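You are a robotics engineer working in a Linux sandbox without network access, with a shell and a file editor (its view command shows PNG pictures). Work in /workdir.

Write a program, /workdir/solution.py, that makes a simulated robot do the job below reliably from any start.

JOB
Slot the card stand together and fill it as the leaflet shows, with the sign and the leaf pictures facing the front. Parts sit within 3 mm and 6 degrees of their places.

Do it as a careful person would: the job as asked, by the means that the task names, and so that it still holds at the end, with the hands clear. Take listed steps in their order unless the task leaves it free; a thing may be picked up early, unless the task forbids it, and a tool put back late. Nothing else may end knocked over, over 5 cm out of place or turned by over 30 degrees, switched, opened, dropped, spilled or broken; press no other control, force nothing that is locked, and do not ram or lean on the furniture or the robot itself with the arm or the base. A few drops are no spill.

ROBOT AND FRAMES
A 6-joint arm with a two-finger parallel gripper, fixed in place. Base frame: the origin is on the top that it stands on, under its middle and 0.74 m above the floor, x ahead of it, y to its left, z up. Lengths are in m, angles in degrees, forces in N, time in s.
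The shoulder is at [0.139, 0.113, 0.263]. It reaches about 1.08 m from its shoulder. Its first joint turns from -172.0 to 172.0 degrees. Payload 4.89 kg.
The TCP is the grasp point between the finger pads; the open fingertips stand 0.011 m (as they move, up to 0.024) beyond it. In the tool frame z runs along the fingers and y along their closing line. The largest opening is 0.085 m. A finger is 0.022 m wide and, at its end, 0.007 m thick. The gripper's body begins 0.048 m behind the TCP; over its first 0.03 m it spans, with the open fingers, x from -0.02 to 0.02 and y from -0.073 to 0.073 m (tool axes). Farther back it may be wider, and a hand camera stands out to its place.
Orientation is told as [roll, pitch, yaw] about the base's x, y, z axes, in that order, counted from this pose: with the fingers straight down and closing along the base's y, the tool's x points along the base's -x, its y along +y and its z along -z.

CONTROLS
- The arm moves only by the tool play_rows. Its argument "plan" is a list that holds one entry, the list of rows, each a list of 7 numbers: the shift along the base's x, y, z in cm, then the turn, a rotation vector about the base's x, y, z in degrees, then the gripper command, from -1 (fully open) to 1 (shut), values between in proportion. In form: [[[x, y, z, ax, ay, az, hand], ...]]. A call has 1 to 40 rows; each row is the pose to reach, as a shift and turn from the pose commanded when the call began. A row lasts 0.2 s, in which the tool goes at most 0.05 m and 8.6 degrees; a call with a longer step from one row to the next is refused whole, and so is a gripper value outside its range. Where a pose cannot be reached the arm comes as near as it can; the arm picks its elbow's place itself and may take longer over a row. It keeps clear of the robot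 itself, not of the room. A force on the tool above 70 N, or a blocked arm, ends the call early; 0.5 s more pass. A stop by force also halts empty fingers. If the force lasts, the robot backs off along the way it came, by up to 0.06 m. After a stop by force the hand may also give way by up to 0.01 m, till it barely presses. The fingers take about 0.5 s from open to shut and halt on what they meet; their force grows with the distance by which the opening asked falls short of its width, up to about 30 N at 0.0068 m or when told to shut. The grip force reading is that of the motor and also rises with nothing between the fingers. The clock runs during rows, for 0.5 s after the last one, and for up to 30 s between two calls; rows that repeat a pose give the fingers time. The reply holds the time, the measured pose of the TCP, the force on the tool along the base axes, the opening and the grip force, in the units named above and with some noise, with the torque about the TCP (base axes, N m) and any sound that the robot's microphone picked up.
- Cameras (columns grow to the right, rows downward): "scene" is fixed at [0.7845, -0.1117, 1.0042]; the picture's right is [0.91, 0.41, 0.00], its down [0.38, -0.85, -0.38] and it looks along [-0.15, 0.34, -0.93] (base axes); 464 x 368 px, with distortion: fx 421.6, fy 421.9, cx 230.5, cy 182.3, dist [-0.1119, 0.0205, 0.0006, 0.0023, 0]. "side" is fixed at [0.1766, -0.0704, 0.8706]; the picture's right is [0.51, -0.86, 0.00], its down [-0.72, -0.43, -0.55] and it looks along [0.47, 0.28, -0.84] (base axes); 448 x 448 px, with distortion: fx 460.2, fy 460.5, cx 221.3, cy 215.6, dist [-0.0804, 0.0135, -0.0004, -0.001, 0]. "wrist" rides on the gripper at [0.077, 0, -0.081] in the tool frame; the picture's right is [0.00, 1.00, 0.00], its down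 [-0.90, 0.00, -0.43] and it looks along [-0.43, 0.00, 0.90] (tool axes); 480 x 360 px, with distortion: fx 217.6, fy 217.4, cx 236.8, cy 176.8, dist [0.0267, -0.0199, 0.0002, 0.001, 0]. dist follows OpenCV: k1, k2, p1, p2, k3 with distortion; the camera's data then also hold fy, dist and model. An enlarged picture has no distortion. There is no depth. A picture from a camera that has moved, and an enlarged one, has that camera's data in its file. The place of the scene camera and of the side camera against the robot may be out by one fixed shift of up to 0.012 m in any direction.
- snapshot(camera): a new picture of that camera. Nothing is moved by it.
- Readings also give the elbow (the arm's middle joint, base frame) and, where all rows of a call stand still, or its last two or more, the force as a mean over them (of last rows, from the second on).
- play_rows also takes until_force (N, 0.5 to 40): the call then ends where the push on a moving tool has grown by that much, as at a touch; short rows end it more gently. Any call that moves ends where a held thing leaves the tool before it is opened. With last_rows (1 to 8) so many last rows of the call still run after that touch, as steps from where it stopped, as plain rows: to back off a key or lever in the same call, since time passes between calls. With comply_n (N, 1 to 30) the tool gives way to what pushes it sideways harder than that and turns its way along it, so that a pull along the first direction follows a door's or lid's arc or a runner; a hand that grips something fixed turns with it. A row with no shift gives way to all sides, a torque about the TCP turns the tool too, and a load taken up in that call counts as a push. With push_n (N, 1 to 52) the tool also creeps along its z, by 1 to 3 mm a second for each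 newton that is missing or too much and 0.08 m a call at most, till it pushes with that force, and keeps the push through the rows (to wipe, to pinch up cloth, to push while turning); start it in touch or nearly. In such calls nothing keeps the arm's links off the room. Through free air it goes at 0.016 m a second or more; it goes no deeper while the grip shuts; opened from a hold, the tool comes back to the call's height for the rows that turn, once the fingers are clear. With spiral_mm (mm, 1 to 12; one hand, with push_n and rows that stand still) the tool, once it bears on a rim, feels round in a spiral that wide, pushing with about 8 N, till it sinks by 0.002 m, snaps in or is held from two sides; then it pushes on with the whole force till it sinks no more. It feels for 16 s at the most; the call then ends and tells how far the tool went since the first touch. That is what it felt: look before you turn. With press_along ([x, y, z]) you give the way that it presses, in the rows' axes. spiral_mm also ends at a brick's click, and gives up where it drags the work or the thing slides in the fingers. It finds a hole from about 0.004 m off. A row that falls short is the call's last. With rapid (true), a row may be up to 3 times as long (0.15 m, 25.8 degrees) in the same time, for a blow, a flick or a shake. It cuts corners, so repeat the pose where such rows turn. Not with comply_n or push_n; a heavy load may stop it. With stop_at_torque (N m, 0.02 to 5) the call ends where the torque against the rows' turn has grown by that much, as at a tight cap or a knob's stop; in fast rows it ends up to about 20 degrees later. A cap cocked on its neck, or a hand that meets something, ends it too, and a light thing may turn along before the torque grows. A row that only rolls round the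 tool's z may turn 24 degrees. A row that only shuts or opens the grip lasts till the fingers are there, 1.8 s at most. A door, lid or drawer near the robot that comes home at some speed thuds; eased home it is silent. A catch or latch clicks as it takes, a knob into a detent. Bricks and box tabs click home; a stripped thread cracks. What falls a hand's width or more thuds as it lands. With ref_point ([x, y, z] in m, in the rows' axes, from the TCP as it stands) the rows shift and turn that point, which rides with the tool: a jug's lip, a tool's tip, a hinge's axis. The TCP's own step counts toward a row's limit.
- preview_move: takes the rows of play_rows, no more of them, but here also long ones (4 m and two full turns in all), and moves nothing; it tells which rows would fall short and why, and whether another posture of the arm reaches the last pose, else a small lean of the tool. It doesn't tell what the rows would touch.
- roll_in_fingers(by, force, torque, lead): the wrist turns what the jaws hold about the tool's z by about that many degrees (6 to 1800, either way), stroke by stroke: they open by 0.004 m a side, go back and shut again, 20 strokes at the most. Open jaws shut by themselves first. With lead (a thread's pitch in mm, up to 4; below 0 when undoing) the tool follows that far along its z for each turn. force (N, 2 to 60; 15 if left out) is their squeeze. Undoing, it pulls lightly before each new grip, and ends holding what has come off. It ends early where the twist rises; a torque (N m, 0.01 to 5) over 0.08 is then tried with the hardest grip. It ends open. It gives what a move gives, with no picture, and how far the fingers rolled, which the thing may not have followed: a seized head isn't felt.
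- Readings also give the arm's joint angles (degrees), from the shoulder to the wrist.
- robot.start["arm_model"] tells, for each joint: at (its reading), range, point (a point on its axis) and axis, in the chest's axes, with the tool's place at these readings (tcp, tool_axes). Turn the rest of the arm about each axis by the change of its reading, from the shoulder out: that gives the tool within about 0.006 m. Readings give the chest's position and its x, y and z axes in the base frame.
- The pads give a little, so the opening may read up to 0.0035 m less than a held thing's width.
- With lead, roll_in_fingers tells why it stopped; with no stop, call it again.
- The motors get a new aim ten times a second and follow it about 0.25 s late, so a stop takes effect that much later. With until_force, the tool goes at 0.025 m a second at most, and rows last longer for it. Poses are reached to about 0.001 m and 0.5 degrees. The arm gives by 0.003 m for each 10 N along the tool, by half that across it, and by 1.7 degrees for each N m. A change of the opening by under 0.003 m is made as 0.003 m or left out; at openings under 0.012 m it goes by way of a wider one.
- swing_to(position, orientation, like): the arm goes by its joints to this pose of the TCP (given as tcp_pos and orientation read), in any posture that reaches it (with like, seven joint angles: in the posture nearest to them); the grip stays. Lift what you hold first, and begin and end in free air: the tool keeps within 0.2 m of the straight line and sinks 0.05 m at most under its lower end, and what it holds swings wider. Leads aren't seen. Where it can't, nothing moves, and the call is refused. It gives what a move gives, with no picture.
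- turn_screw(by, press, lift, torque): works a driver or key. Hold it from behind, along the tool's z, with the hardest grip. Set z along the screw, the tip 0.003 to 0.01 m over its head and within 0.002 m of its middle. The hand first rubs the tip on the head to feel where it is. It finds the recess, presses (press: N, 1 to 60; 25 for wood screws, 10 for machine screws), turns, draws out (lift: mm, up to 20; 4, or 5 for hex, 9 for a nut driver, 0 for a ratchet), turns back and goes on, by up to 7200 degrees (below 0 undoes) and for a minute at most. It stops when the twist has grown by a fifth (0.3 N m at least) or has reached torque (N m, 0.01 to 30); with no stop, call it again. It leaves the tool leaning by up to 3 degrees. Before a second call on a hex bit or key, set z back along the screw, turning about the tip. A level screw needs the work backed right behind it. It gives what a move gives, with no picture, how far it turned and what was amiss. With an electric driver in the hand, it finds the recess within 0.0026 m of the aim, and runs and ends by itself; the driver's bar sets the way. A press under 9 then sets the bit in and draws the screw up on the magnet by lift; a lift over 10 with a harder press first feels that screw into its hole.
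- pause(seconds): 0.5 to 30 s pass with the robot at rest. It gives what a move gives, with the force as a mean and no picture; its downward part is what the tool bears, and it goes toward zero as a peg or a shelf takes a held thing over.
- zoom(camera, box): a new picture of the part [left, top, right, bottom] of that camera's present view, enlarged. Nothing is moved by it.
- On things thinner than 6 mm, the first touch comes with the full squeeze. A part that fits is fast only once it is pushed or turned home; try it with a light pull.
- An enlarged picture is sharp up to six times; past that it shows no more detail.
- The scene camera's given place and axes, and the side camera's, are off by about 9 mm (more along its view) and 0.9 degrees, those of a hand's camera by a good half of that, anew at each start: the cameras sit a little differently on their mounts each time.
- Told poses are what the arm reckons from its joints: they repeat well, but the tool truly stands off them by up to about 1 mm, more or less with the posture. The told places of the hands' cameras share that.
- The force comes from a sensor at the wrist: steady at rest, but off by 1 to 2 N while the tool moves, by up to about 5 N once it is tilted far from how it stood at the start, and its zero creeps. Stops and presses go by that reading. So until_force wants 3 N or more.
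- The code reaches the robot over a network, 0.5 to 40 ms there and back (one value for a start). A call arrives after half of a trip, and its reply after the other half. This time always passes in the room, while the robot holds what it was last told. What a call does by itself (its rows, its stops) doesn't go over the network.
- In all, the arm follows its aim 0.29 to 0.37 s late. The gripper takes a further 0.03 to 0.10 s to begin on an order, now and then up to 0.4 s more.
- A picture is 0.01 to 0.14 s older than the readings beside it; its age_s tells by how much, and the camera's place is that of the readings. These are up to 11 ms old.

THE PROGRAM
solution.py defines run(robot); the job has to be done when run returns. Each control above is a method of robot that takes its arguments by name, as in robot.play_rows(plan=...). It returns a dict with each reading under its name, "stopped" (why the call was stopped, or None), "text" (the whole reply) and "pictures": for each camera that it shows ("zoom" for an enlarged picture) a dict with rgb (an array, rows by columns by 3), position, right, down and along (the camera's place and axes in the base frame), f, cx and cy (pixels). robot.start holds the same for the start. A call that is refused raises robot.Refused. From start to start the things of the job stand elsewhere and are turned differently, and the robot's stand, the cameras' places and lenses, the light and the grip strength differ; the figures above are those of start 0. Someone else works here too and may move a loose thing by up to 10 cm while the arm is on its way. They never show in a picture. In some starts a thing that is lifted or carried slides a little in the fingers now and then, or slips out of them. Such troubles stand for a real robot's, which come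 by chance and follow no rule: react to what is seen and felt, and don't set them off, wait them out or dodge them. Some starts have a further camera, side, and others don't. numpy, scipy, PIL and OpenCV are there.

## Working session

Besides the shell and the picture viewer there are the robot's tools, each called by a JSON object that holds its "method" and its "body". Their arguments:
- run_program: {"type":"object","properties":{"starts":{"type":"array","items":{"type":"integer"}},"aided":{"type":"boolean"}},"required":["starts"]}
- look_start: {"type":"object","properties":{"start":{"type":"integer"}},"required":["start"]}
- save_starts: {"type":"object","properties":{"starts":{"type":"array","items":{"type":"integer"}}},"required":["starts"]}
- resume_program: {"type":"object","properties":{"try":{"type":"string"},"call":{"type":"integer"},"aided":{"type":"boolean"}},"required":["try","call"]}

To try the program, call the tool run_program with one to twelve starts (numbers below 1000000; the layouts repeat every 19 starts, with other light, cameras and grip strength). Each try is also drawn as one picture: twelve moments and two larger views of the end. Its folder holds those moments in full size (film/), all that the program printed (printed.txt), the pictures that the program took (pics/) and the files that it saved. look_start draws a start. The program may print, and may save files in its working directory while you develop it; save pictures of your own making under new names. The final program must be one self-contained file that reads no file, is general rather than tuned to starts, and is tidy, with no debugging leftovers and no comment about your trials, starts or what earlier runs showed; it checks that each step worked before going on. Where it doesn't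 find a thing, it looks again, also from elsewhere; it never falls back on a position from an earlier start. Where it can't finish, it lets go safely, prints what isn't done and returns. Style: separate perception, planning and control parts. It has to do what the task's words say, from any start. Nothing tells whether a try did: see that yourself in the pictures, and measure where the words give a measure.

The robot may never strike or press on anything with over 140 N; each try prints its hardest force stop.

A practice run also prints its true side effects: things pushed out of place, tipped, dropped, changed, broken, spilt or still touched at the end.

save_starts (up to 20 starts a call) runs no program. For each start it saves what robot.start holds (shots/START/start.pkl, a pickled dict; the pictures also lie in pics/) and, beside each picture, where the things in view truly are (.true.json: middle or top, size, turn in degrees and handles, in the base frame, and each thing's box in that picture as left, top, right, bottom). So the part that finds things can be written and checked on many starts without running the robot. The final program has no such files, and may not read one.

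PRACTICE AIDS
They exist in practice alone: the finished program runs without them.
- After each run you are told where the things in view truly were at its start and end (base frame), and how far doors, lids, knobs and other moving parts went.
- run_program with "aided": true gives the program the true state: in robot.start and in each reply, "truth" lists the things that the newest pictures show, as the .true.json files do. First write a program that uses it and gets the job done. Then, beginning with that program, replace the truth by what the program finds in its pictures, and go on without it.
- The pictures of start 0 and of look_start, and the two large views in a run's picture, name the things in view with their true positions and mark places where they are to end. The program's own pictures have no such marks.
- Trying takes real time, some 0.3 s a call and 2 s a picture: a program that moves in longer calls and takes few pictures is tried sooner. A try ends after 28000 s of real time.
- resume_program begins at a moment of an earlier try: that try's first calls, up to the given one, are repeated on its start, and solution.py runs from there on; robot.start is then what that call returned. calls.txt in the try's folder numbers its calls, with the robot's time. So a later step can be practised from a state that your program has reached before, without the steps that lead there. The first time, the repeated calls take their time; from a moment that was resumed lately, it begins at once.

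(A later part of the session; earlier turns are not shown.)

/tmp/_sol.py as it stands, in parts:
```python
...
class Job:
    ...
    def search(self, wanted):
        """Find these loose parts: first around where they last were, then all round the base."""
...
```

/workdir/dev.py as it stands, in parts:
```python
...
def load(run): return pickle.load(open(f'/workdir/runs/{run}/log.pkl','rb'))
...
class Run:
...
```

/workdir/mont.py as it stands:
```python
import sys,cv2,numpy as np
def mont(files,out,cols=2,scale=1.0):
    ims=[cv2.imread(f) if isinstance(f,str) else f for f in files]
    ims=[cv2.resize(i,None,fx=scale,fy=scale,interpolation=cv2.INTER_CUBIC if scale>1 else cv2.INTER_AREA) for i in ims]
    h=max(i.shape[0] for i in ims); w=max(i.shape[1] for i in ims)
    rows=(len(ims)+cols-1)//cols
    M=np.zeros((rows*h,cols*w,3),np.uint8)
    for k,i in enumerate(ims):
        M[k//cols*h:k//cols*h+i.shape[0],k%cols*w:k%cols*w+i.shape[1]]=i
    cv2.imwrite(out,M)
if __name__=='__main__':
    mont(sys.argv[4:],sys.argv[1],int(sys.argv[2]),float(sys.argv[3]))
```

{"method": "run_program", "body": {"starts": [7,9,10,12,13,15,16,17,18,5], "aided": true}}

```text
start 7: the program ran to its end; ended at 251 s after 148 calls; force stops 0; side effects: none; picture: runs/011_start7/film.png
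truly, at the start (base frame, m): stand base middle [0.636, -0.311, 0.024], turned -45.0 degrees; stepped side middle [0.524, -0.231, 0.075], turned -45.0 degrees; stepped side middle [0.486, -0.192, 0.075], turned -45.0 degrees; sign rail middle [0.322, -0.207, 0.039], turned -45.0 degrees; plain rail middle [0.365, -0.165, 0.039], turned -45.0 degrees; plain rail middle [0.407, -0.122, 0.039], turned -45.0 degrees; plain rail middle [0.45, -0.08, 0.039], turned -45.0 degrees; plain rail middle [0.492, -0.038, 0.039], turned -45.0 degrees; red card box middle [0.784, -0.593, 0.048], turned -45.0 degrees; yellow card box middle [0.778, -0.402, 0.048], turned -45.0 degrees; green card box middle [0.686, -0.494, 0.048], turned -45.0 degrees; purple card box middle [0.877, -0.502, 0.048], turned -45.0 degrees; green leaf blotter middle [0.361, 0.167, 0.024], turned -45.0 degrees; red leaf blotter middle [0.291, 0.098, 0.024], turned -45.0 degrees; leaf press leaflet middle [0.346, 0.452, 0.133], turned -45.0 degrees; felt pad middle [0.222, 0.028, 0.024], turned -45.0 degrees
truly, at the end (base frame, m): stand base middle [0.635, -0.311, 0.024], turned -45.0 degrees; stepped side middle [0.666, -0.332, 0.094], turned -45.0 degrees; stepped side middle [0.615, -0.281, 0.094], turned -45.0 degrees; sign rail middle [0.603, -0.343, 0.07], turned -45.0 degrees; plain rail middle [0.64, -0.307, 0.11], turned -45.0 degrees; plain rail middle [0.622, -0.325, 0.09], turned -45.0 degrees; plain rail middle [0.658, -0.288, 0.13], turned -45.0 degrees; plain rail middle [0.492, -0.038, 0.039], turned -45.0 degrees; red card box middle [0.784, -0.593, 0.048], turned -45.0 degrees; yellow card box middle [0.778, -0.402, 0.048], turned -45.0 degrees; green card box middle [0.686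, -0.494, 0.048], turned -45.0 degrees; purple card box middle [0.877, -0.502, 0.048], turned -45.0 degrees; red leaf blotter middle [0.291, 0.098, 0.024], turned -45.0 degrees; green leaf blotter middle [0.361, 0.167, 0.024], turned -45.0 degrees; felt pad middle [0.222, 0.028, 0.024], turned -45.0 degrees
Not done: the plain rail 4 wasn't where it had been
cpu 32 calls 149

start 9: the program ran to its end; ended at 215 s after 134 calls; force stops 0; side effects: stand rail2 is still touched; picture: runs/011_start9/film.png
truly, at the start (base frame, m): stand base middle [0.76, 0.23, 0.024], turned 0.0 degrees; stepped side middle [0.625, 0.208, 0.075], turned 0.0 degrees; stepped side middle [0.57, 0.208, 0.075], turned 0.0 degrees; sign rail middle [0.465, 0.082, 0.039], turned 0.0 degrees; plain rail middle [0.465, 0.142, 0.039], turned 0.0 degrees; plain rail middle [0.465, 0.202, 0.039], turned 0.0 degrees; plain rail middle [0.465, 0.262, 0.039], turned 0.0 degrees; plain rail middle [0.465, 0.322, 0.039], turned 0.0 degrees; red card box middle [1.065, 0.137, 0.048], turned 0.0 degrees; yellow card box middle [0.925, 0.267, 0.048], turned 0.0 degrees; green card box middle [0.925, 0.137, 0.048], turned 0.0 degrees; purple card box middle [1.065, 0.267, 0.048], turned 0.0 degrees
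truly, at the end (base frame, m): stand base middle [0.761, 0.231, 0.024], turned 0.0 degrees; stepped side middle [0.797, 0.238, 0.094], turned 0.0 degrees; stepped side middle [0.725, 0.238, 0.094], turned 0.0 degrees; sign rail middle [0.761, 0.185, 0.07], turned 0.0 degrees; plain rail middle [0.76, 0.211, 0.09], turned 0.0 degrees; plain rail middle [0.76, 0.235, 0.162], turned 0.0 degrees; plain rail middle [0.465, 0.262, 0.039], turned 0.0 degrees; plain rail middle [0.465, 0.322, 0.039], turned 0.0 degrees; red card box middle [1.065, 0.137, 0.048], turned 0.0 degrees; yellow card box middle [0.925, 0.267, 0.048], turned 0.0 degrees; green card box middle [0.925, 0.137, 0.048], turned 0.0 degrees; purple card box middle [1.065, 0.267, 0.048], turned 0.0 degrees; grey project board middle [0.76, 0.207, 0.014], turned 0.0 degrees; card stand leaflet middle [0.855, 0.509, 0.133], turned -7.0 degrees
Not done: the plain rail 2 didn't go in
cpu 27 calls 135

start 10: the program ran to its end; ended at 383 s after 230 calls; force stops 0; side effects: none; picture: runs/011_start10/film.png
truly, at the start (base frame, m): stand base middle [0.763, 0.22, 0.024], turned -1.0 degrees; stepped side middle [0.628, 0.199, 0.075], turned -1.0 degrees; stepped side middle [0.573, 0.2, 0.075], turned -1.0 degrees; sign rail middle [0.466, 0.075, 0.039], turned -1.0 degrees; plain rail middle [0.467, 0.135, 0.039], turned -1.0 degrees; plain rail middle [0.468, 0.195, 0.039], turned -1.0 degrees; plain rail middle [0.468, 0.255, 0.039], turned -1.0 degrees; plain rail middle [0.469, 0.315, 0.039], turned -1.0 degrees; red card box middle [1.067, 0.122, 0.048], turned -1.0 degrees; yellow card box middle [0.928, 0.254, 0.048], turned -1.0 degrees; green card box middle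 [0.927, 0.124, 0.048], turned -1.0 degrees; purple card box middle [1.068, 0.252, 0.048], turned -1.0 degrees; red leaf blotter middle [0.237, 0.275, 0.024], turned 0.0 degrees; green leaf blotter middle [0.237, 0.373, 0.024], turned 0.0 degrees; felt pad middle [0.237, 0.177, 0.024], turned 0.0 degrees; wing nut middle [0.108, 0.18, 0.019], turned 90.0 degrees
truly, at the end (base frame, m): stand base middle [0.763, 0.219, 0.024], turned -1.0 degrees; stepped side middle [0.799, 0.225, 0.094], turned -1.0 degrees; stepped side middle [0.727, 0.226, 0.094], turned -1.0 degrees; sign rail middle [0.763, 0.173, 0.07], turned -1.0 degrees; plain rail middle [0.763, 0.199, 0.09], turned -1.0 degrees; plain rail middle [0.764, 0.225, 0.11], turned -1.0 degrees; plain rail middle [0.763, 0.251, 0.13], turned -1.0 degrees; plain rail middle [0.764, 0.277, 0.15], turned -1.0 degrees; red card box middle [0.762, 0.185, 0.119], turned -1.0 degrees; yellow card box middle [0.762, 0.211, 0.139], turned -1.0 degrees; green card box middle [0.763, 0.237, 0.159], turned -1.0 degrees; purple card box middle [0.762, 0.264, 0.179], turned -1.0 degrees; card stand leaflet middle [0.762, 0.499, 0.133], turned -4.0 degrees; grey project board middle [0.763, 0.196, 0.014], turned -1.0 degrees
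cpu 36 calls 231

start 12: the program ran to its end; ended at 458 s after 278 calls; force stops 0; side effects: none; picture: runs/011_start12/film.png
truly, at the start (base frame, m): stand base middle [0.76, 0.23, 0.024], turned 0.0 degrees; stepped side middle [0.625, 0.208, 0.075], turned 0.0 degrees; stepped side middle [0.57, 0.208, 0.075], turned 0.0 degrees; sign rail middle [0.465, 0.082, 0.039], turned 0.0 degrees; plain rail middle [0.465, 0.142, 0.039], turned 0.0 degrees; plain rail middle [0.465, 0.202, 0.039], turned 0.0 degrees; plain rail middle [0.465, 0.262, 0.039], turned 0.0 degrees; plain rail middle [0.465, 0.322, 0.039], turned 0.0 degrees; red card box middle [1.065, 0.137, 0.048], turned 0.0 degrees; yellow card box middle [0.925, 0.267, 0.048], turned 0.0 degrees; green card box middle [0.925, 0.137, 0.048], turned 0.0 degrees; purple card box middle [1.065, 0.267, 0.048], turned 0.0 degrees; green leaf blotter middle [0.237, 0.373, 0.024], turned 0.0 degrees; red leaf blotter middle [0.237, 0.275, 0.024], turned 0.0 degrees; card stand leaflet middle [0.761, 0.518, 0.133], turned -1.0 degrees; leaf press leaflet middle [0.025, 0.564, 0.133], turned 0.0 degrees
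truly, at the end (base frame, m): stand base middle [0.758, 0.23, 0.024], turned 0.0 degrees; stepped side middle [0.794, 0.237, 0.094], turned 0.0 degrees; stepped side middle [0.722, 0.237, 0.094], turned 0.0 degrees; sign rail middle [0.758, 0.183, 0.07], turned 0.0 degrees; plain rail middle [0.758, 0.209, 0.09], turned 0.0 degrees; plain rail middle [0.758, 0.235, 0.11], turned 0.0 degrees; plain rail middle [0.758, 0.261, 0.13], turned 0.0 degrees; plain rail middle [0.758, 0.288, 0.15], turned 0.0 degrees; red card box middle [0.757, 0.196, 0.119], turned 0.0 degrees; yellow card box middle [0.757, 0.222, 0.139], turned -1.0 degrees; green card box middle [0.758, 0.247, 0.159], turned -1.0 degrees; purple card box middle [0.757, 0.274, 0.179], turned 0.0 degrees; grey project board middle [0.76, 0.207, 0.014], turned 0.0 degrees; card stand leaflet middle [0.761, 0.518, 0.133], turned -1.0 degrees
cpu 51 calls 279

start 13: the program ran to its end; ended at 68 s after 28 calls; force stops 0; side effects: none; picture: runs/011_start13/film.png
truly, at the start (base frame, m): stand base middle [0.761, 0.22, 0.024], turned 0.0 degrees; stepped side middle [0.626, 0.198, 0.075], turned 0.0 degrees; stepped side middle [0.571, 0.198, 0.075], turned 0.0 degrees; sign rail middle [0.466, 0.072, 0.039], turned 0.0 degrees; plain rail middle [0.466, 0.132, 0.039], turned 0.0 degrees; plain rail middle [0.466, 0.192, 0.039], turned 0.0 degrees; plain rail middle [0.466, 0.252, 0.039], turned 0.0 degrees; plain rail middle [0.466, 0.312, 0.039], turned 0.0 degrees; red card box middle [1.066, 0.127, 0.048], turned 0.0 degrees; yellow card box middle [0.926, 0.257, 0.048], turned 0.0 degrees; green card box middle [0.926, 0.127, 0.048], turned 0.0 degrees; purple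 card box middle [1.066, 0.257, 0.048], turned 0.0 degrees; felt pad middle [0.237, 0.177, 0.024], turned 0.0 degrees; red leaf blotter middle [0.237, 0.275, 0.024], turned 0.0 degrees; green leaf blotter middle [0.237, 0.373, 0.024], turned 0.0 degrees; wing nut middle [0.108, 0.18, 0.019], turned 90.0 degrees
truly, at the end (base frame, m): stand base middle [0.761, 0.22, 0.024], turned 0.0 degrees; stepped side middle [0.625, 0.197, 0.075], turned 0.0 degrees; stepped side middle [0.571, 0.198, 0.075], turned 0.0 degrees; sign rail middle [0.466, 0.072, 0.039], turned 0.0 degrees; plain rail middle [0.466, 0.132, 0.039], turned 0.0 degrees; plain rail middle [0.466, 0.192, 0.039], turned 0.0 degrees; plain rail middle [0.466, 0.252, 0.039], turned 0.0 degrees; plain rail middle [0.466, 0.312, 0.039], turned 0.0 degrees; red card box middle [1.066, 0.127, 0.048], turned 0.0 degrees; yellow card box middle [0.926, 0.257, 0.048], turned 0.0 degrees; green card box middle [0.926, 0.127, 0.048], turned 0.0 degrees; purple card box middle [1.066, 0.257, 0.048], turned 0.0 degrees; grey project board middle [0.761, 0.197, 0.014], turned 0.0 degrees; card stand leaflet middle [0.683, 0.507, 0.133], turned 5.0 degrees
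Not done: the arm was stopped on its way: stopped in row 6: the held thing left the tool; the commanded pose is now the measured one
cpu 19 calls 29

start 15: the program ran to its end; ended at 358 s after 218 calls; force stops 0; side effects: none; picture: runs/011_start15/film.png
truly, at the start (base frame, m): stand base middle [0.764, 0.214, 0.024], turned -1.0 degrees; stepped side middle [0.629, 0.194, 0.075], turned -1.0 degrees; stepped side middle [0.574, 0.195, 0.075], turned -1.0 degrees; sign rail middle [0.466, 0.071, 0.039], turned -1.0 degrees; plain rail middle [0.467, 0.131, 0.039], turned -1.0 degrees; plain rail middle [0.469, 0.191, 0.039], turned -1.0 degrees; plain rail middle [0.47, 0.251, 0.039], turned -1.0 degrees; plain rail middle [0.471, 0.311, 0.039], turned -1.0 degrees; red card box middle [1.067, 0.113, 0.048], turned -1.0 degrees; yellow card box middle [0.93, 0.246, 0.048], turned -1.0 degrees; green card box middle [0.927, 0.117, 0.048], turned -1.0 degrees; purple card box middle [1.07, 0.243, 0.048], turned -1.0 degrees; red leaf blotter middle [0.237, 0.275, 0.024], turned 0.0 degrees; felt pad middle [0.237, 0.177, 0.024], turned 0.0 degrees; green leaf blotter middle [0.237, 0.373, 0.024], turned 0.0 degrees; wing nut middle [0.108, 0.18, 0.019], turned 90.0 degrees
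truly, at the end (base frame, m): stand base middle [0.764, 0.214, 0.024], turned -1.0 degrees; stepped side middle [0.801, 0.221, 0.094], turned -1.0 degrees; stepped side middle [0.728, 0.222, 0.094], turned -1.0 degrees; sign rail middle [0.764, 0.169, 0.07], turned -1.0 degrees; plain rail middle [0.764, 0.195, 0.09], turned -1.0 degrees; plain rail middle [0.765, 0.247, 0.13], turned -1.0 degrees; plain rail middle [0.764, 0.221, 0.11], turned -1.0 degrees; plain rail middle [0.766, 0.273, 0.15], turned -1.0 degrees; red card box middle [0.763, 0.182, 0.119], turned -1.0 degrees; yellow card box middle [0.763, 0.208, 0.139], turned -1.0 degrees; green card box middle [0.765, 0.234, 0.159], turned -1.0 degrees; purple card box middle [0.988, 0.154, 0.024], turned -82.0 degrees; card stand leaflet middle [0.865, 0.493, 0.133], turned -1.0 degrees; grey project board middle [0.764, 0.19, 0.014], turned -1.0 degrees
Not done: the arm was stopped on its way: stopped in row 9: the held thing left the tool; the commanded pose is now the measured one
cpu 34 calls 219

start 16: the program ran to its end; ended at 212 s after 116 calls; force stops 0; side effects: stand rail0 is still touched; picture: runs/011_start16/film.png
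truly, at the start (base frame, m): stand base middle [0.76, 0.231, 0.024], turned 0.0 degrees; stepped side middle [0.625, 0.208, 0.075], turned 0.0 degrees; stepped side middle [0.57, 0.208, 0.075], turned 0.0 degrees; sign rail middle [0.465, 0.082, 0.039], turned 0.0 degrees; plain rail middle [0.465, 0.142, 0.039], turned 0.0 degrees; plain rail middle [0.465, 0.202, 0.039], turned 0.0 degrees; plain rail middle [0.465, 0.262, 0.039], turned 0.0 degrees; plain rail middle [0.465, 0.322, 0.039], turned 0.0 degrees; red card box middle [1.065, 0.137, 0.048], turned 0.0 degrees; yellow card box middle [0.925, 0.267, 0.048], turned 0.0 degrees; green card box middle [0.925, 0.137, 0.048], turned 0.0 degrees; purple card box middle [1.065, 0.267, 0.048], turned 0.0 degrees; felt pad middle [0.237, 0.177, 0.024], turned 0.0 degrees
truly, at the end (base frame, m): stand base middle [0.76, 0.23, 0.024], turned 0.0 degrees; stepped side middle [0.796, 0.238, 0.094], turned 0.0 degrees; stepped side middle [0.724, 0.238, 0.094], turned 0.0 degrees; sign rail middle [0.76, 0.184, 0.117], turned 0.0 degrees; plain rail middle [0.465, 0.142, 0.039], turned 0.0 degrees; plain rail middle [0.465, 0.202, 0.039], turned 0.0 degrees; plain rail middle [0.465, 0.262, 0.039], turned 0.0 degrees; plain rail middle [0.465, 0.322, 0.039], turned 0.0 degrees; red card box middle [1.065, 0.137, 0.048], turned 0.0 degrees; yellow card box middle [0.925, 0.267, 0.048], turned 0.0 degrees; green card box middle [0.925, 0.137, 0.048], turned 0.0 degrees; purple card box middle [1.065, 0.267, 0.048], turned 0.0 degrees; grey project board middle [0.76, 0.207, 0.014], turned 0.0 degrees; card stand leaflet middle [0.737, 0.508, 0.133], turned -6.0 degrees
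Not done: the sign rail didn't go in
cpu 33 calls 117

start 17: the program ran to its end; ended at 91 s after 45 calls; force stops 0; side effects: none; picture: runs/011_start17/film.png
truly, at the start (base frame, m): stand base middle [0.76, 0.231, 0.024], turned 0.0 degrees; stepped side middle [0.625, 0.208, 0.075], turned 0.0 degrees; stepped side middle [0.57, 0.208, 0.075], turned 0.0 degrees; sign rail middle [0.465, 0.082, 0.039], turned 0.0 degrees; plain rail middle [0.465, 0.142, 0.039], turned 0.0 degrees; plain rail middle [0.465, 0.202, 0.039], turned 0.0 degrees; plain rail middle [0.465, 0.262, 0.039], turned 0.0 degrees; plain rail middle [0.465, 0.322, 0.039], turned 0.0 degrees; red card box middle [1.065, 0.137, 0.048], turned 0.0 degrees; yellow card box middle [0.925, 0.267, 0.048], turned 0.0 degrees; green card box middle [0.925, 0.137, 0.048], turned 0.0 degrees; purple card box middle [1.065, 0.267, 0.048], turned 0.0 degrees
truly, at the end (base frame, m): stand base middle [0.76, 0.23, 0.024], turned 0.0 degrees; stepped side middle [0.795, 0.238, 0.094], turned 0.0 degrees; stepped side middle [0.57, 0.208, 0.075], turned 0.0 degrees; sign rail middle [0.465, 0.082, 0.039], turned 0.0 degrees; plain rail middle [0.465, 0.142, 0.039], turned 0.0 degrees; plain rail middle [0.465, 0.202, 0.039], turned 0.0 degrees; plain rail middle [0.465, 0.262, 0.039], turned 0.0 degrees; plain rail middle [0.465, 0.322, 0.039], turned 0.0 degrees; red card box middle [1.065, 0.137, 0.048], turned 0.0 degrees; yellow card box middle [0.925, 0.267, 0.048], turned 0.0 degrees; green card box middle [0.925, 0.137, 0.048], turned 0.0 degrees; purple card box middle [1.065, 0.267, 0.048], turned 0.0 degrees; felt pad middle [0.237, 0.177, 0.024], turned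 0.0 degrees; red leaf blotter middle [0.237, 0.275, 0.024], turned 0.0 degrees; grey project board middle [0.76, 0.207, 0.014], turned 0.0 degrees; green leaf blotter middle [0.237, 0.373, 0.024], turned 0.0 degrees
Not done: the left stepped side wasn't where it had been
cpu 22 calls 46

start 18: the program ran to its end; ended at 416 s after 254 calls; force stops 0; side effects: none; picture: runs/011_start18/film.png
truly, at the start (base frame, m): stand base middle [0.76, 0.231, 0.024], turned 0.0 degrees; stepped side middle [0.625, 0.208, 0.075], turned 0.0 degrees; stepped side middle [0.57, 0.208, 0.075], turned 0.0 degrees; sign rail middle [0.465, 0.082, 0.039], turned 0.0 degrees; plain rail middle [0.465, 0.142, 0.039], turned 0.0 degrees; plain rail middle [0.465, 0.202, 0.039], turned 0.0 degrees; plain rail middle [0.465, 0.262, 0.039], turned 0.0 degrees; plain rail middle [0.465, 0.322, 0.039], turned 0.0 degrees; red card box middle [1.065, 0.137, 0.048], turned 0.0 degrees; yellow card box middle [0.925, 0.267, 0.048], turned 0.0 degrees; green card box middle [0.925, 0.137, 0.048], turned 0.0 degrees; purple card box middle [1.065, 0.267, 0.048], turned 0.0 degrees; felt pad middle [0.237, 0.177, 0.024], turned 0.0 degrees; red leaf blotter middle [0.237, 0.275, 0.024], turned 0.0 degrees
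truly, at the end (base frame, m): stand base middle [0.761, 0.23, 0.024], turned 0.0 degrees; stepped side middle [0.797, 0.237, 0.094], turned 0.0 degrees; stepped side middle [0.725, 0.238, 0.094], turned 0.0 degrees; sign rail middle [0.761, 0.184, 0.07], turned 0.0 degrees; plain rail middle [0.761, 0.236, 0.11], turned 0.0 degrees; plain rail middle [0.761, 0.21, 0.09], turned 0.0 degrees; plain rail middle [0.761, 0.288, 0.15], turned 0.0 degrees; plain rail middle [0.761, 0.262, 0.13], turned 0.0 degrees; red card box middle [0.76, 0.197, 0.119], turned 0.0 degrees; yellow card box middle [0.76, 0.223, 0.139], turned -1.0 degrees; green card box middle [0.76, 0.249, 0.159], turned 0.0 degrees; purple card box middle [0.76, 0.274, 0.179], turned -1.0 degrees; grey project board middle [0.76, 0.207, 0.014], turned 0.0 degrees; card stand leaflet middle [0.801, 0.519, 0.133], turned -4.0 degrees
cpu 43 calls 255

start 5: the program ran to its end; ended at 465 s after 266 calls; force stops 0; side effects: none; picture: runs/011_start5/film.png
truly, at the start (base frame, m): stand base middle [0.63, -0.322, 0.024], turned -45.0 degrees; stepped side middle [0.518, -0.243, 0.075], turned -45.0 degrees; stepped side middle [0.479, -0.204, 0.075], turned -45.0 degrees; sign rail middle [0.316, -0.22, 0.039], turned -45.0 degrees; plain rail middle [0.358, -0.177, 0.039], turned -45.0 degrees; plain rail middle [0.4, -0.135, 0.039], turned -45.0 degrees; plain rail middle [0.443, -0.092, 0.039], turned -45.0 degrees; plain rail middle [0.485, -0.049, 0.039], turned -45.0 degrees; red card box middle [0.78, -0.603, 0.048], turned -45.0 degrees; yellow card box middle [0.773, -0.412, 0.048], turned -45.0 degrees; green card box middle [0.681, -0.505, 0.048], turned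 -45.0 degrees; purple card box middle [0.872, -0.511, 0.048], turned -45.0 degrees; card stand leaflet middle [0.76, -0.035, 0.133], turned -37.0 degrees; green leaf blotter middle [0.361, 0.167, 0.024], turned -45.0 degrees; red leaf blotter middle [0.291, 0.098, 0.024], turned -45.0 degrees
truly, at the end (base frame, m): stand base middle [0.63, -0.323, 0.024], turned -45.0 degrees; stepped side middle [0.66, -0.343, 0.094], turned -45.0 degrees; stepped side middle [0.609, -0.292, 0.094], turned -45.0 degrees; sign rail middle [0.597, -0.356, 0.07], turned -45.0 degrees; plain rail middle [0.634, -0.319, 0.11], turned -45.0 degrees; plain rail middle [0.616, -0.337, 0.09], turned -45.0 degrees; plain rail middle [0.652, -0.3, 0.13], turned -45.0 degrees; plain rail middle [0.671, -0.282, 0.15], turned -45.0 degrees; red card box middle [0.606, -0.346, 0.119], turned -45.0 degrees; yellow card box middle [0.623, -0.328, 0.139], turned -45.0 degrees; green card box middle [0.642, -0.309, 0.159], turned -45.0 degrees; purple card box middle [0.661, -0.29, 0.179], turned -45.0 degrees; grey project board middle [0.613, -0.339, 0.014], turned -45.0 degrees; card stand leaflet middle [0.76, -0.035, 0.133], turned -37.0 degrees
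cpu 47 calls 267
```

```bash
cd /workdir && for s in 7 9 16 17; do echo "--- $s"; tail -n 22 runs/011_start$s/trace.txt | cut -c1-210; done
```

```text
--- 7
[85] == plain rail 1 [ 0.  0. 64.] 0
[87]     fit pick 1.00/40
[91]   picked w 0.006 [-0.57 -0.02  0.01  0.01 -0.04  0.2 ]
[96]   held 1.00/30 2 [ 0.2  -0.13  0.52 -0.   -0.1  -0.12]
[96]   stand 0 0.98/487 [-0.18  0.23  0.06 -0.13 -0.05 -0.28]
[102]   insert 0.0003892036327722559 [ 0.41  0.35  0.39  0.2  -0.1   0.01] [-1.0, 0.0, 0.5]
[104] == plain rail 2 [ 0.  0. 64.] 0
[106]     fit pick 0.98/39
[110]   picked w 0.006 [-0.84 -0.16  0.1  -0.02  0.08 -0.  ]
[115]   held 0.97/28 2 [ 0.32  0.43  0.    0.   -0.09  0.37]
[115]   stand 0 0.92/519 [ 0.27  0.19 -0.4  -0.09 -0.08  0.05]
[121]   insert 0.000610967641660437 [ 0.24  0.37  0.61  0.   -0.14  0.35] [-0.5, -0.4, 1.0]
[123] == plain rail 3 [ 0.  0. 64.] 0
[125]     fit pick 1.00/40
[129]   picked w 0.006 [-0.48 -0.18  0.02  0.   -0.02 -0.08]
[134]   held 0.90/27 2 [-0.07  0.05 -2.54  0.    0.1  -0.13]
[134]   stand 0 0.91/569 [-0.05 -0.16  0.09 -0.12 -0.03 -0.04]
[140]   insert -0.002245976177724013 [-0.3   0.67 -2.24  0.3  -0.22 -0.1 ] [-0.7, -0.4, 0.9]
[142] == plain rail 4 [ 0.  0. 64.] 0
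[144]     fit pick 0.68/25
[148] find_parts [('pla', -295, 90, 0)]
[148] pick RAISED Setback("the plain rail 4 wasn't where it had been")
--- 9
[69]   held 0.98/39 2 [ 0.39  0.64 -0.98  0.   -0.13 -0.54]
[69]   stand 0 0.96/436 [ 0.91  0.31  0.05 -0.3  -0.02 -0.29]
[75]   insert 0.00013796422373052453 [-0.11  0.29  0.14 -0.1  -0.05 -0.13] [0.2, 0.1, 0.5]
[77] == plain rail 1 [ 0.  0. 64.] 0
[79]     fit pick 0.99/67
[83]   picked w 0.006 [ 0.17  0.4   0.2  -0.11 -0.06  0.01]
[88]   held 1.00/40 2 [ 0.23  0.67 -0.55  0.   -0.02 -0.53]
[88]   stand 0 0.95/502 [-0.07 -0.37  0.04 -0.33  0.01  0.05]
[94]   insert 9.657551426212052e-05 [-0.06  0.41  0.1   0.    0.18 -0.08] [0.0, -0.2, 0.9]
[96] == plain rail 2 [ 0.  0. 64.] 0
[98]     fit pick 1.00/40
[102]   picked w 0.006 [-0.21  0.43  0.   -0.01 -0.04  0.15]
[107]   held 0.97/39 2 [ 0.04  0.68  0.16 -0.   -0.07 -0.51]
[107]   stand 0 0.91/523 [-0.27 -0.42  0.1  -0.27 -0.08 -0.01]
[113]   insert 0.00965206936106125 [-0.38  0.42  9.66 -0.11  0.42  0.46] [-0.1, 0.2, -0.9]
[117]   held 0.97/39 2 [-0.   -0.05  0.02 -0.    0.01 -0.06]
[117]   stand 0 0.91/529 [ 0.03  0.05  0.33 -0.26 -0.16  0.02]
[123]   insert 0.01013947698471851 [ 0.46  0.55 10.14 -0.   -0.17 -0.13] [0.0, 0.3, -1.0]
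[127]   held 1.00/40 2 [ 0.01  0.06 -0.04  0.   -0.01  0.07]
[127]   stand 0 0.90/516 [ 0.04  0.05 -0.15 -0.27 -0.18 -0.06]
[133]   insert 0.010251028218583591 [ 0.93  0.78 10.25  0.1  -0.28 -0.01] [-0.1, -0.1, -0.9]
[134] place RAISED Setback("the plain rail 2 didn't go in")
--- 16
[51]   held 0.88/87 2 [ 0.93 -0.28 -0.45  0.   -0.46  0.06]
[51]   stand 0 1.00/144 [-0.18 -0.04 -0.28  0.03  0.04  0.03]
[57]   insert 0.0003212871491268393 [-0.05 -0.48  0.31 -0.1  -0.06  0.03] [-0.3, 0.7, 0.6]
[59] == left stepped side [10.  0. 82.] 0
[61]     fit pick 0.88/103
[65]   picked w 0.006 [-2.04 -0.27  1.18 -0.07  0.25 -0.18]
[70]   held 0.89/84 2 [ 1.67 -0.31 -1.06 -0.   -0.28  0.19]
[70]   stand 0 0.93/239 [ 0.6   0.13 -0.19  0.    0.04 -0.05]
[76]   insert 0.0005109936963337419 [ 0.54 -0.31  0.5  -0.1  -0.07  0.22] [-1.5, -0.4, 0.4]
[78] == sign rail [ 0.  0. 64.] 0
[80]     fit pick 1.00/40
[84]   picked w 0.006 [-0.17 -0.73 -0.01 -0.02  0.02  0.08]
[89]   held 1.00/28 2 [-0.26  0.14 -1.22 -0.   -0.45  0.17]
[89]   stand 0 0.96/447 [-0.51 -0.41  0.54 -0.12  0.07 -0.04]
[95]   insert 0.004780834376285015 [ 0.14  0.45  4.78  0.1  -0.23  0.04] [0.0, 0.3, 0.8]
[99]   held 0.96/27 2 [ 0.04  0.04  0.37 -0.   -0.1   0.02]
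[99]   stand 0 0.97/460 [0.09 0.14 0.11 0.06 0.   0.1 ]
[105]   insert 0.011637760219682325 [ 0.47 -0.28 11.64 -0.1  -0.03 -0.04] [-0.5, 0.2, 0.4]
[109]   held 0.96/27 2 [ 0.02  0.03 -0.04  0.   -0.06  0.04]
[109]   stand 0 0.96/455 [-0.12 -0.17 -0.12  0.08 -0.01  0.01]
[115]   insert 0.005723229330367077 [-0.13  0.57  5.73  0.3   0.21 -0.01] [-0.2, 0.6, 0.7]
[116] place RAISED Setback("the sign rail didn't go in")
--- 17
[2]   stand 0.15 1.00/180 [ 9.18 32.77 -7.49  0.09 -0.04 -0.36]
[4]   stand 0.04 1.00/188 [-0.15 -1.06  0.15  0.07  0.16  0.03]
[6]   stand 0.04 1.00/188 [ 2.14 -1.26  2.33  0.23  0.11  0.05]
[8]   stand 0.04 1.00/188 [-9.25  1.25  2.55  0.04  0.26  0.05]
[10]   stand 0.04 1.00/180 [-9.18 -2.6  -0.72  0.09  0.12  0.03]
[12]   stand 0.04 1.00/188 [-3.12  2.13  1.73  0.05  0.21  0.02]
[12] calibrate [ 82.2  -3.7 -88.5] [759.94 229.84   9.75   0.     0.    -0.03] 1.00/932
[16] find_parts [('rig', -135, -22, 90), ('lef', -190, -22, 90), ('sig', -295, -148, 0), ('pla', -295, -28, 0), ('pla', -295, -88, 0), ('pla', -295, 32, 0), ('pla', -295, 91, 0)]
[20] find_parts [('red', 305, -94, 0), ('yel', 165, 37, 0), ('gre', 165, -94, 0), ('pur', 305, 36, 1)]
[20] == right stepped side [10.  0. 82.] 0
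[22]     fit pick 0.83/165
[26]   picked w 0.0061 [-1.21 -0.17  1.23  0.07  0.29  0.12]
[31]   held 0.84/83 2 [ 1.16  0.18 -0.48 -0.   -0.52  0.02]
[31]   stand 0 1.00/145 [0.1  0.18 0.05 0.02 0.05 0.03]
[37]   insert 7.663358734594228e-05 [-0.36  0.55  0.06  0.2  -0.12 -0.28] [0.3, -0.4, 0.9]
[39] == left stepped side [10.  0. 82.] 0
[41]     fit pick 0.69/137
[45] find_parts [('lef', -190, -22, 90)]
[45] pick RAISED Setback("the left stepped side wasn't where it had been")
```

```bash
cd /workdir && for s in 13 15; do echo "--- $s"; tail -n 8 runs/011_start$s/trace.txt | cut -c1-260; done; cat runs/011_start15/calls.txt | tail -n 6 | cut -c1-300; grep -h "insert" runs/011_start{10,12,18,5,15}/trace.txt | awk '{printf "%.1f ", $3*1000}'
```

```text
--- 13
[16] find_parts [('rig', -134, -22, 90), ('lef', -189, -22, 90), ('sig', -295, -148, 0), ('pla', -295, -28, 0), ('pla', -295, -88, 0), ('pla', -295, 32, 0), ('pla', -295, 92, 0)]
[20] find_parts [('red', 305, -94, 0), ('yel', 165, 37, 0), ('gre', 165, -94, 0), ('pur', 305, 36, 1)]
[20] == right stepped side [10.  0. 82.] 0
[22]     fit pick 0.84/97
[26]   picked w 0.0059 [-1.41  0.86  2.1   0.09  0.3  -0.21]
[28]    STOP stopped in row 6: the held thing left the tool; the commanded pose is now the measured one [0.6466, 0.2111, 0.2424] [0.0, 0.0, -0.4] 0.0
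[28] carry RAISED Setback('the arm was stopped on its way: stopped in row 6: the held thing left the tool; the commanded pose is now the measured one')
[28] place RAISED Setback('the arm was stopped on its way: stopped in row 6: the held thing left the tool; the commanded pose is now the measured one')
--- 15
[208]   insert -0.0001462392973977933 [ 0.12  0.29 -0.15  0.2  -0.02 -0.25] [0.2, 0.2, 1.5]
[210] == purple card box [-46.   0.  86.] 26
[212]     fit pick 1.00/104
[216]   picked w 0.0147 [ 1.03 -0.63 -0.27 -0.35 -0.19 -0.76]
[218]    STOP stopped in row 9: the held thing left the tool; the commanded pose is now the measured one [0.9313, 0.2493, 0.2824] [0.1, 0.8, 0.1] 0.0
[218]    SOUND heard thud
[218] carry RAISED Setback('the arm was stopped on its way: stopped in row 9: the held thing left the tool; the commanded pose is now the measured one')
[218] place RAISED Setback('the arm was stopped on its way: stopped in row 9: the held thing left the tool; the commanded pose is now the measured one')
213 348.3 s play_rows
214 350.8 s play_rows
215 351.9 s play_rows
216 353.3 s play_rows
217 355.0 s play_rows
218 357.6 s play_rows
0.3 0.4 0.2 -0.1 -0.0 -0.0 -0.6 -0.6 -1.0 -0.8 -1.6 -0.1 2.9 -0.1 0.6 0.0 0.8 -0.3 -0.7 -0.7 -1.0 -1.3 4.3 -1.6 0.6 0.4 0.3 -0.1 -0.1 -0.0 -0.1 -0.7 -1.2 -1.7 -1.1 0.5 0.3 0.4 -0.2 0.6 -0.4 -0.4 -1.2 -1.6 -1.7 -1.2 0.0 0.5 1.7 0.3 0.4 0.5 1.2 -1.0 -1.1 -0.1 
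```

```bash
cd /workdir && python - <<'E'
from dev import *
for run,ids in (('011_start9',[94,112,113,123,133]),('011_start16',[94,95,105,115]),('011_start13',[26,27,28]),('011_start15',[216,217,218])):
    L=load(run)
    for i in ids:
        n,k,r=L[i]
        print(run,i,{a:b for a,b in k.items() if a!='plan'},len(k['plan'][0]),np.round(k['plan'][0][-1],2),'|',r['clock'],r['stopped'],r['tcp_pos'],r['force'],r['moment'],r['width'],r['finger_force'])
print(L[218][2]['text'][:1500])
E
```

```text
011_start9 94 {'until_force': 5} 14 [ 0.01 -0.02 -3.8  -0.2   0.02  0.18  1.  ] | 163.3 stopped in row 14: the force on the tool changed by as much as was asked; the commanded pose now lies on the row's line, as far along as the tool got [0.7604, 0.2107, 0.1247] [0.0, -0.2, 0.9] [0.13, 0.01, 0.01] 0.006 40.4
011_start9 112 {} 2 [ 0.05 -0.02 -0.17  0.    0.08  0.04  1.  ] | 188.1 None [0.7621, 0.2353, 0.1778] [-0.3, -0.3, -0.5] [0.04, -0.05, 0.0] 0.006 40.8
011_start9 113 {'until_force': 5} 14 [-0.05  0.05 -3.71  0.    0.08  0.04  1.  ] | 190.9 stopped in row 11: the force on the tool changed by as much as was asked; the commanded pose now lies on the row's line, as far along as the tool got [0.7617, 0.2364, 0.1534] [-0.1, 0.2, -0.9] [0.05, -0.02, -0.01] 0.006 40.1
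011_start9 123 {'until_force': 5} 14 [ 0.   -0.05 -3.79  0.   -0.33  0.13  1.  ] | 201.8 stopped in row 11: the force on the tool changed by as much as was asked; the commanded pose now lies on the row's line, as far along as the tool got [0.7619, 0.2365, 0.1542] [0.0, 0.3, -1.0] [0.11, -0.02, 0.01] 0.006 39.9
011_start9 133 {'until_force': 5} 14 [-0.01 -0.05 -3.68  0.    0.28  0.01  1.  ] | 212.7 stopped in row 11: the force on the tool changed by as much as was asked; the commanded pose now lies on the row's line, as far along as the tool got [0.7623, 0.2366, 0.1542] [-0.1, -0.1, -0.9] [0.1, -0.06, 0.01] 0.006 40.1
011_start16 94 {} 2 [ 0.01 -0.01 -0.11  0.2  -0.17 -0.04  1.  ] | 184.5 None [0.7611, 0.185, 0.1397] [-0.6, -0.1, -0.5] [0.02, -0.08, 0.01] 0.006 19.4
011_start16 95 {'until_force': 5} 14 [-0.06 -0.   -3.74 -0.1   0.23 -0.04  1.  ] | 187.5 stopped in row 13: the force on the tool changed by as much as was asked; the commanded pose now lies on the row's line, as far along as the tool got [0.7604, 0.1853, 0.1101] [0.0, 0.3, 0.8] [-0.03, -0.05, 0.01] 0.006 19.8
011_start16 105 {'until_force': 5} 14 [ 0.03 -0.05 -3.73 -0.2   0.33  0.04  1.  ] | 198.5 stopped in row 10: the force on the tool changed by as much as was asked; the commanded pose now lies on the row's line, as far along as the tool got [0.7612, 0.1849, 0.1167] [-0.5, 0.2, 0.4] [0.0, 0.02, 0.01] 0.006 19.6
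011_start16 115 {'until_force': 5} 14 [ 0.04  0.01 -3.78  0.3   0.19  0.01  1.  ] | 210.0 stopped in row 12: the force on the tool changed by as much as was asked; the commanded pose now lies on the row's line, as far along as the tool got [0.7608, 0.1851, 0.1107] [-0.2, 0.6, 0.7] [-0.08, -0.04, 0.01] 0.006 19.7
011_start13 26 {} 3 [0. 0. 0. 0. 0. 0. 1.] | 64.5 None [0.6256, 0.2069, 0.0917] [-0.1, 0.2, 0.4] [-0.05, 0.03, 0.01] 0.0059 24.9
011_start13 27 {} 4 [0.  0.  2.4 0.  0.  0.  1. ] | 66.0 None [0.6259, 0.2073, 0.116] [-0.2, 0.2, -1.1] [-0.04, -0.02, -0.01] 0.0059 25.0
011_start13 28 {} 16 [17.12  2.99  2.49  0.4   0.1  -0.11  1.  ] | 67.8 stopped in row 6: the held thing left the tool; the commanded pose is now the measured one [0.6466, 0.2111, 0.2424] [0.0, 0.0, -0.4] [-0.01, 0.0, -0.01] 0.0 19.0
011_start15 216 {} 3 [0. 0. 0. 0. 0. 0. 1.] | 353.3 None [1.0256, 0.2441, 0.0947] [-0.4, 1.4, 1.1] [-0.15, 0.03, -0.1] 0.0147 32.5
011_start15 217 {} 5 [0.  0.  2.4 0.  0.  0.  1. ] | 355.0 None [1.025, 0.2441, 0.1182] [-0.1, 0.0, -0.7] [0.07, -0.02, -0.02] 0.0147 33.2
011_start15 218 {} 19 [-30.47   1.69  16.79  -0.18   0.08   0.11   1.  ] | 357.6 stopped in row 9: the held thing left the tool; the commanded pose is now the measured one [0.9313, 0.2493, 0.2824] [0.1, 0.8, 0.1] [-0.01, 0.03, -0.06] 0.0 26.7
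clock: 357.6
tcp_pos: [0.9313, 0.2493, 0.2824]
orientation: [0.2, -25.8, -1.2]
force: [0.1, 0.8, 0.1]
moment: [-0.01, 0.03, -0.06]
width: 0.0
finger_force: 26.7
joint angles: [8.6, 49.1, 0.0, 53.2, 127.9, 94.1, 8.8]
elbow: [0.377, 0.0552, 0.5411]
joints allow a turn about the tool's z of: [160.0, -180.0]
chest position: [0.0001, 0.0, 0.263]
chest axes: [[1.0, 0.0, 0.0], [0.0, 1.0, 0.0], [0.0, 0.0, 1.0]]
heard: thud
stopped in row 9: the held thing left the tool; the commanded pose is now the measured one
```

```bash
cd /workdir && python - <<'E'
from dev import *
R=Run('011_start9')
for i in (105,106,107,116,126):
    n,k,r=R.L[i]
    print(i,n,k,list(r.keys()))
    t=r.get('truth')
    if t: print(str(t)[:1800]); break
E
```

```text
105 zoom {'camera': 'wrist', 'box': [118, 57, 381, 255]} ['stopped', 'text', '1.82 times; it has an f, cx and cy of its own', 'truth', 'pictures']
[{'name': 'stand base', 'centre': [0.761, 0.231, 0.024], 'size': [0.16, 0.163, 0.03], 'yaw': 0.0, 'tilt': 0, 'foot_top_z': [0.009, 0.039]}, {'name': 'stepped side', 'centre': [0.797, 0.238, 0.094], 'size': [0.006, 0.13, 0.132], 'yaw': 0.0, 'tilt': 0, 'foot_top_z': [0.028, 0.16]}, {'name': 'stepped side', 'centre': [0.725, 0.238, 0.094], 'size': [0.006, 0.13, 0.132], 'yaw': 0.0, 'tilt': 0, 'foot_top_z': [0.028, 0.16]}, {'name': 'sign rail', 'centre': [0.761, 0.185, 0.07], 'size': [0.136, 0.006, 0.06], 'yaw': 0.0, 'tilt': 0, 'foot_top_z': [0.04, 0.1]}, {'name': 'plain rail', 'centre': [0.76, 0.211, 0.09], 'size': [0.136, 0.006, 0.06], 'yaw': 0.0, 'tilt': 0, 'foot_top_z': [0.06, 0.12]}, {'name': 'plain rail', 'centre': [0.761, 0.237, 0.162], 'size': [0.136, 0.006, 0.06], 'yaw': -1.0, 'tilt': 0, 'foot_top_z': [0.132, 0.192]}, {'name': 'plain rail', 'centre': [0.465, 0.262, 0.039], 'size': [0.136, 0.006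, 0.06], 'yaw': 0.0, 'tilt': 0, 'foot_top_z': [0.009, 0.069]}, {'name': 'plain rail', 'centre': [0.465, 0.322, 0.039], 'size': [0.136, 0.006, 0.06], 'yaw': 0.0, 'tilt': 0, 'foot_top_z': [0.009, 0.069]}, {'name': 'red card box', 'centre': [1.065, 0.137, 0.048], 'size': [0.108, 0.015, 0.078], 'yaw': 0.0, 'tilt': 0, 'foot_top_z': [0.009, 0.087]}, {'name': 'yellow card box', 'centre': [0.925, 0.267, 0.048], 'size': [0.108, 0.015, 0.078], 'yaw': 0.0, 'tilt': 0, 'foot_top_z': [0.009, 0.087]}, {'name': 'green card box', 'centre': [0.925, 0.137, 0.048], 'size': [0.108, 0.015, 0.078], 'yaw': 0.0, 'tilt': 0, 'foot_top_z': [0.009, 0.087]}, {'name': 'purple card box', 'centre': [1.065, 0.267, 0.048], 'size': [0.108, 0.015, 0.078], 'yaw': 0.0, 'tilt': 0, 'foot_top_z': [0.009, 0.087]}, {'name': 'grey project board', 'centre': [0.76, 0.207, 0.014], 'size': [0.76, 0.33, 0.027], 'yaw': 0.0, 't
```

View /workdir/runs/011_start15/film.png

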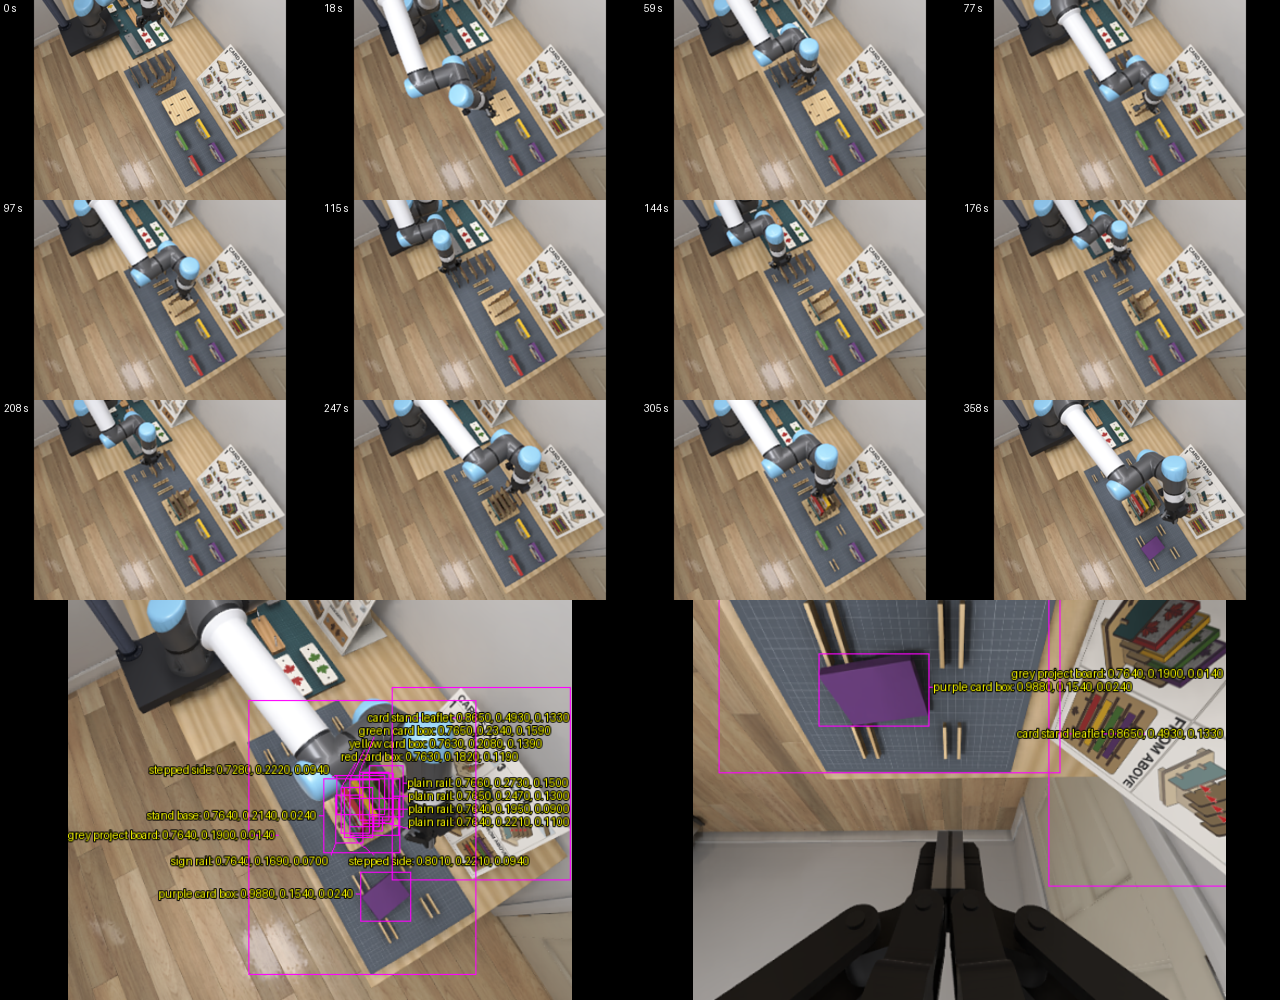

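```bash
cd /workdir && python - <<'E'
import re,glob,numpy as np
np.set_printoptions(precision=1,suppress=True,linewidth=200)
rows=[]
for f in sorted(glob.glob('runs/01[01]_*/trace.txt')):
    t=open(f).read()
    for blk in t.split('== ')[1:]:
        m=re.search(r'picked w \S+ \[(.*?)\]\n(?:.*\n)*?.*held (\S+) \d \[(.*?)\]\n(?:.*\n)*?.*insert (\S+)',blk)
        if not m: continue
        h=np.array(m[3].split(),float); ins=[round(float(x)*1000,1) for x in re.findall(r'insert (\S+)',blk)]
        rows.append((blk[:blk.index('[')].split()[-1] if 'rail' not in blk[:14] else 'rail',h,ins))
        if abs(h[0])>2 or abs(h[2])>2 or abs(h[4])>1 or len(ins)>1: print(f[5:-10],blk[:14],m[2],h,ins)
for k in ('side','rail','box'):
    H=np.array([r[1] for r in rows if r[0]==k]); print(k,len(H),'mean',H.mean(0).round(2),'sd',H.std(0).round(2), 'ins',np.mean([r[2][-1] for r in rows if r[0]==k and r[2][-1]<2]))
E
```

```text
010_start1 right stepped  0.81/140 [ 1.6  0.3 -0.7  0.  -0.7 -0.3] [11.6, 8.9, 0.4]
010_start1 sign rail [ 0. 0.95/38 [-0.2  0.3 -0.9  0.  -0.1 -0.3] [2.6, -0.4]
010_start2 left stepped s 0.95/141 [ 1.5 -0.1 -0.8  0.  -0.6  0.1] [9.0, 0.3]
010_start3 right stepped  0.83/130 [ 1.5  0.3 -0.8 -0.  -0.6 -0.1] [11.1, 8.2, 0.1]
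010_start3 left stepped s 0.86/139 [ 1.4  0.3 -0.6 -0.  -0.5 -0. ] [8.1, -0.1]
010_start3 plain rail 3 [ 0.99/52 [ 1.6  0.3 -0.5 -0.   0.  -0. ] [10.0, 0.0]
010_start4 left stepped s 0.86/130 [ 1.5 -0.1 -0.8 -0.  -0.3  0.1] [11.3, 0.2]
010_start5 plain rail 2 [ 0.71/30 [ 2.1  0.4 -2.5  0.  -5.  -0.2] [0.7]
010_start5 plain rail 3 [ 1.00/33 [-0.   0.5 -0.5 -0.  -0.1 -0.3] [10.4, 0.3]
010_start6 left stepped s 0.90/139 [ 1.5 -0.1 -1.1 -0.  -0.5  0.2] [10.8, -0.1]
010_start6 sign rail [ 0. 0.97/39 [ 0.3  0.  -1.2  0.  -0.1  0.2] [10.0, 10.1, 0.3]
010_start7 right stepped  0.84/95 [ 1.8  0.  -0.7  0.  -0.6 -0.4] [8.2, 8.5, 9.0]
010_start8 right stepped  0.87/137 [ 0.1 -0.   0.2  0.  -0.2 -0.1] [8.4, 11.1, 0.5]
010_start8 plain rail 1 [ 1.00/40 [-0.1 -0.   0.1  0.  -0.  -0. ] [9.9, 0.1]
010_start8 plain rail 4 [ 1.00/40 [-0.1 -0.   0.4 -0.  -0.  -0. ] [11.0, 0.2]
010_start8 yellow card bo 0.91/74 [ 2.1 -0.1 -0.9 -0.  -1.  -0.1] [-1.5]
011_start12 left stepped s 0.63/97 [  3.1   0.2 -19.9   0.   -8.   -0.1] [2.9, -0.1]
011_start12 yellow card bo 1.00/78 [ 0.6  0.5 -2.8  0.   0.1 -0.3] [-1.0]
011_start12 purple card bo 0.98/93 [ 0.9  0.3  0.1  0.1 -0.5 -0.2] [4.3, -1.6]
011_start15 plain rail 1 [ 0.98/39 [ 0.3 -0.6 -4.8 -0.  -0.  -0.1] [0.3]
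011_start15 plain rail 4 [ 0.98/37 [ 0.1 -0.6 -7.6 -0.  -0.1 -0.1] [1.2]
011_start16 sign rail [ 0. 1.00/28 [-0.3  0.1 -1.2 -0.  -0.5  0.2] [4.8, 11.6, 5.7]
011_start7 plain rail 3 [ 0.90/27 [-0.1  0.1 -2.5  0.   0.1 -0.1] [-2.2]
011_start9 left stepped s 0.79/148 [-0.1  0.7 -8.4 -0.   1.5 -0.3] [0.3]
011_start9 plain rail 2 [ 0.97/39 [ 0.   0.7  0.2 -0.  -0.1 -0.5] [9.7, 10.1, 10.3]
side 32 mean [ 1.4  0.2 -1.5  0.  -0.6 -0.1] sd [0.7 0.4 3.6 0.  1.4 0.2] ins 0.2903225806451613
rail 58 mean [ 0.1  0.2 -0.6  0.  -0.2 -0.1] sd [0.4 0.4 1.3 0.  0.7 0.2] ins 0.18214285714285713
box 42 mean [ 0.7  0.2  0.   0.  -0.3 -0.1] sd [0.6 0.3 0.6 0.1 0.3 0.1] ins -1.1690476190476193
```

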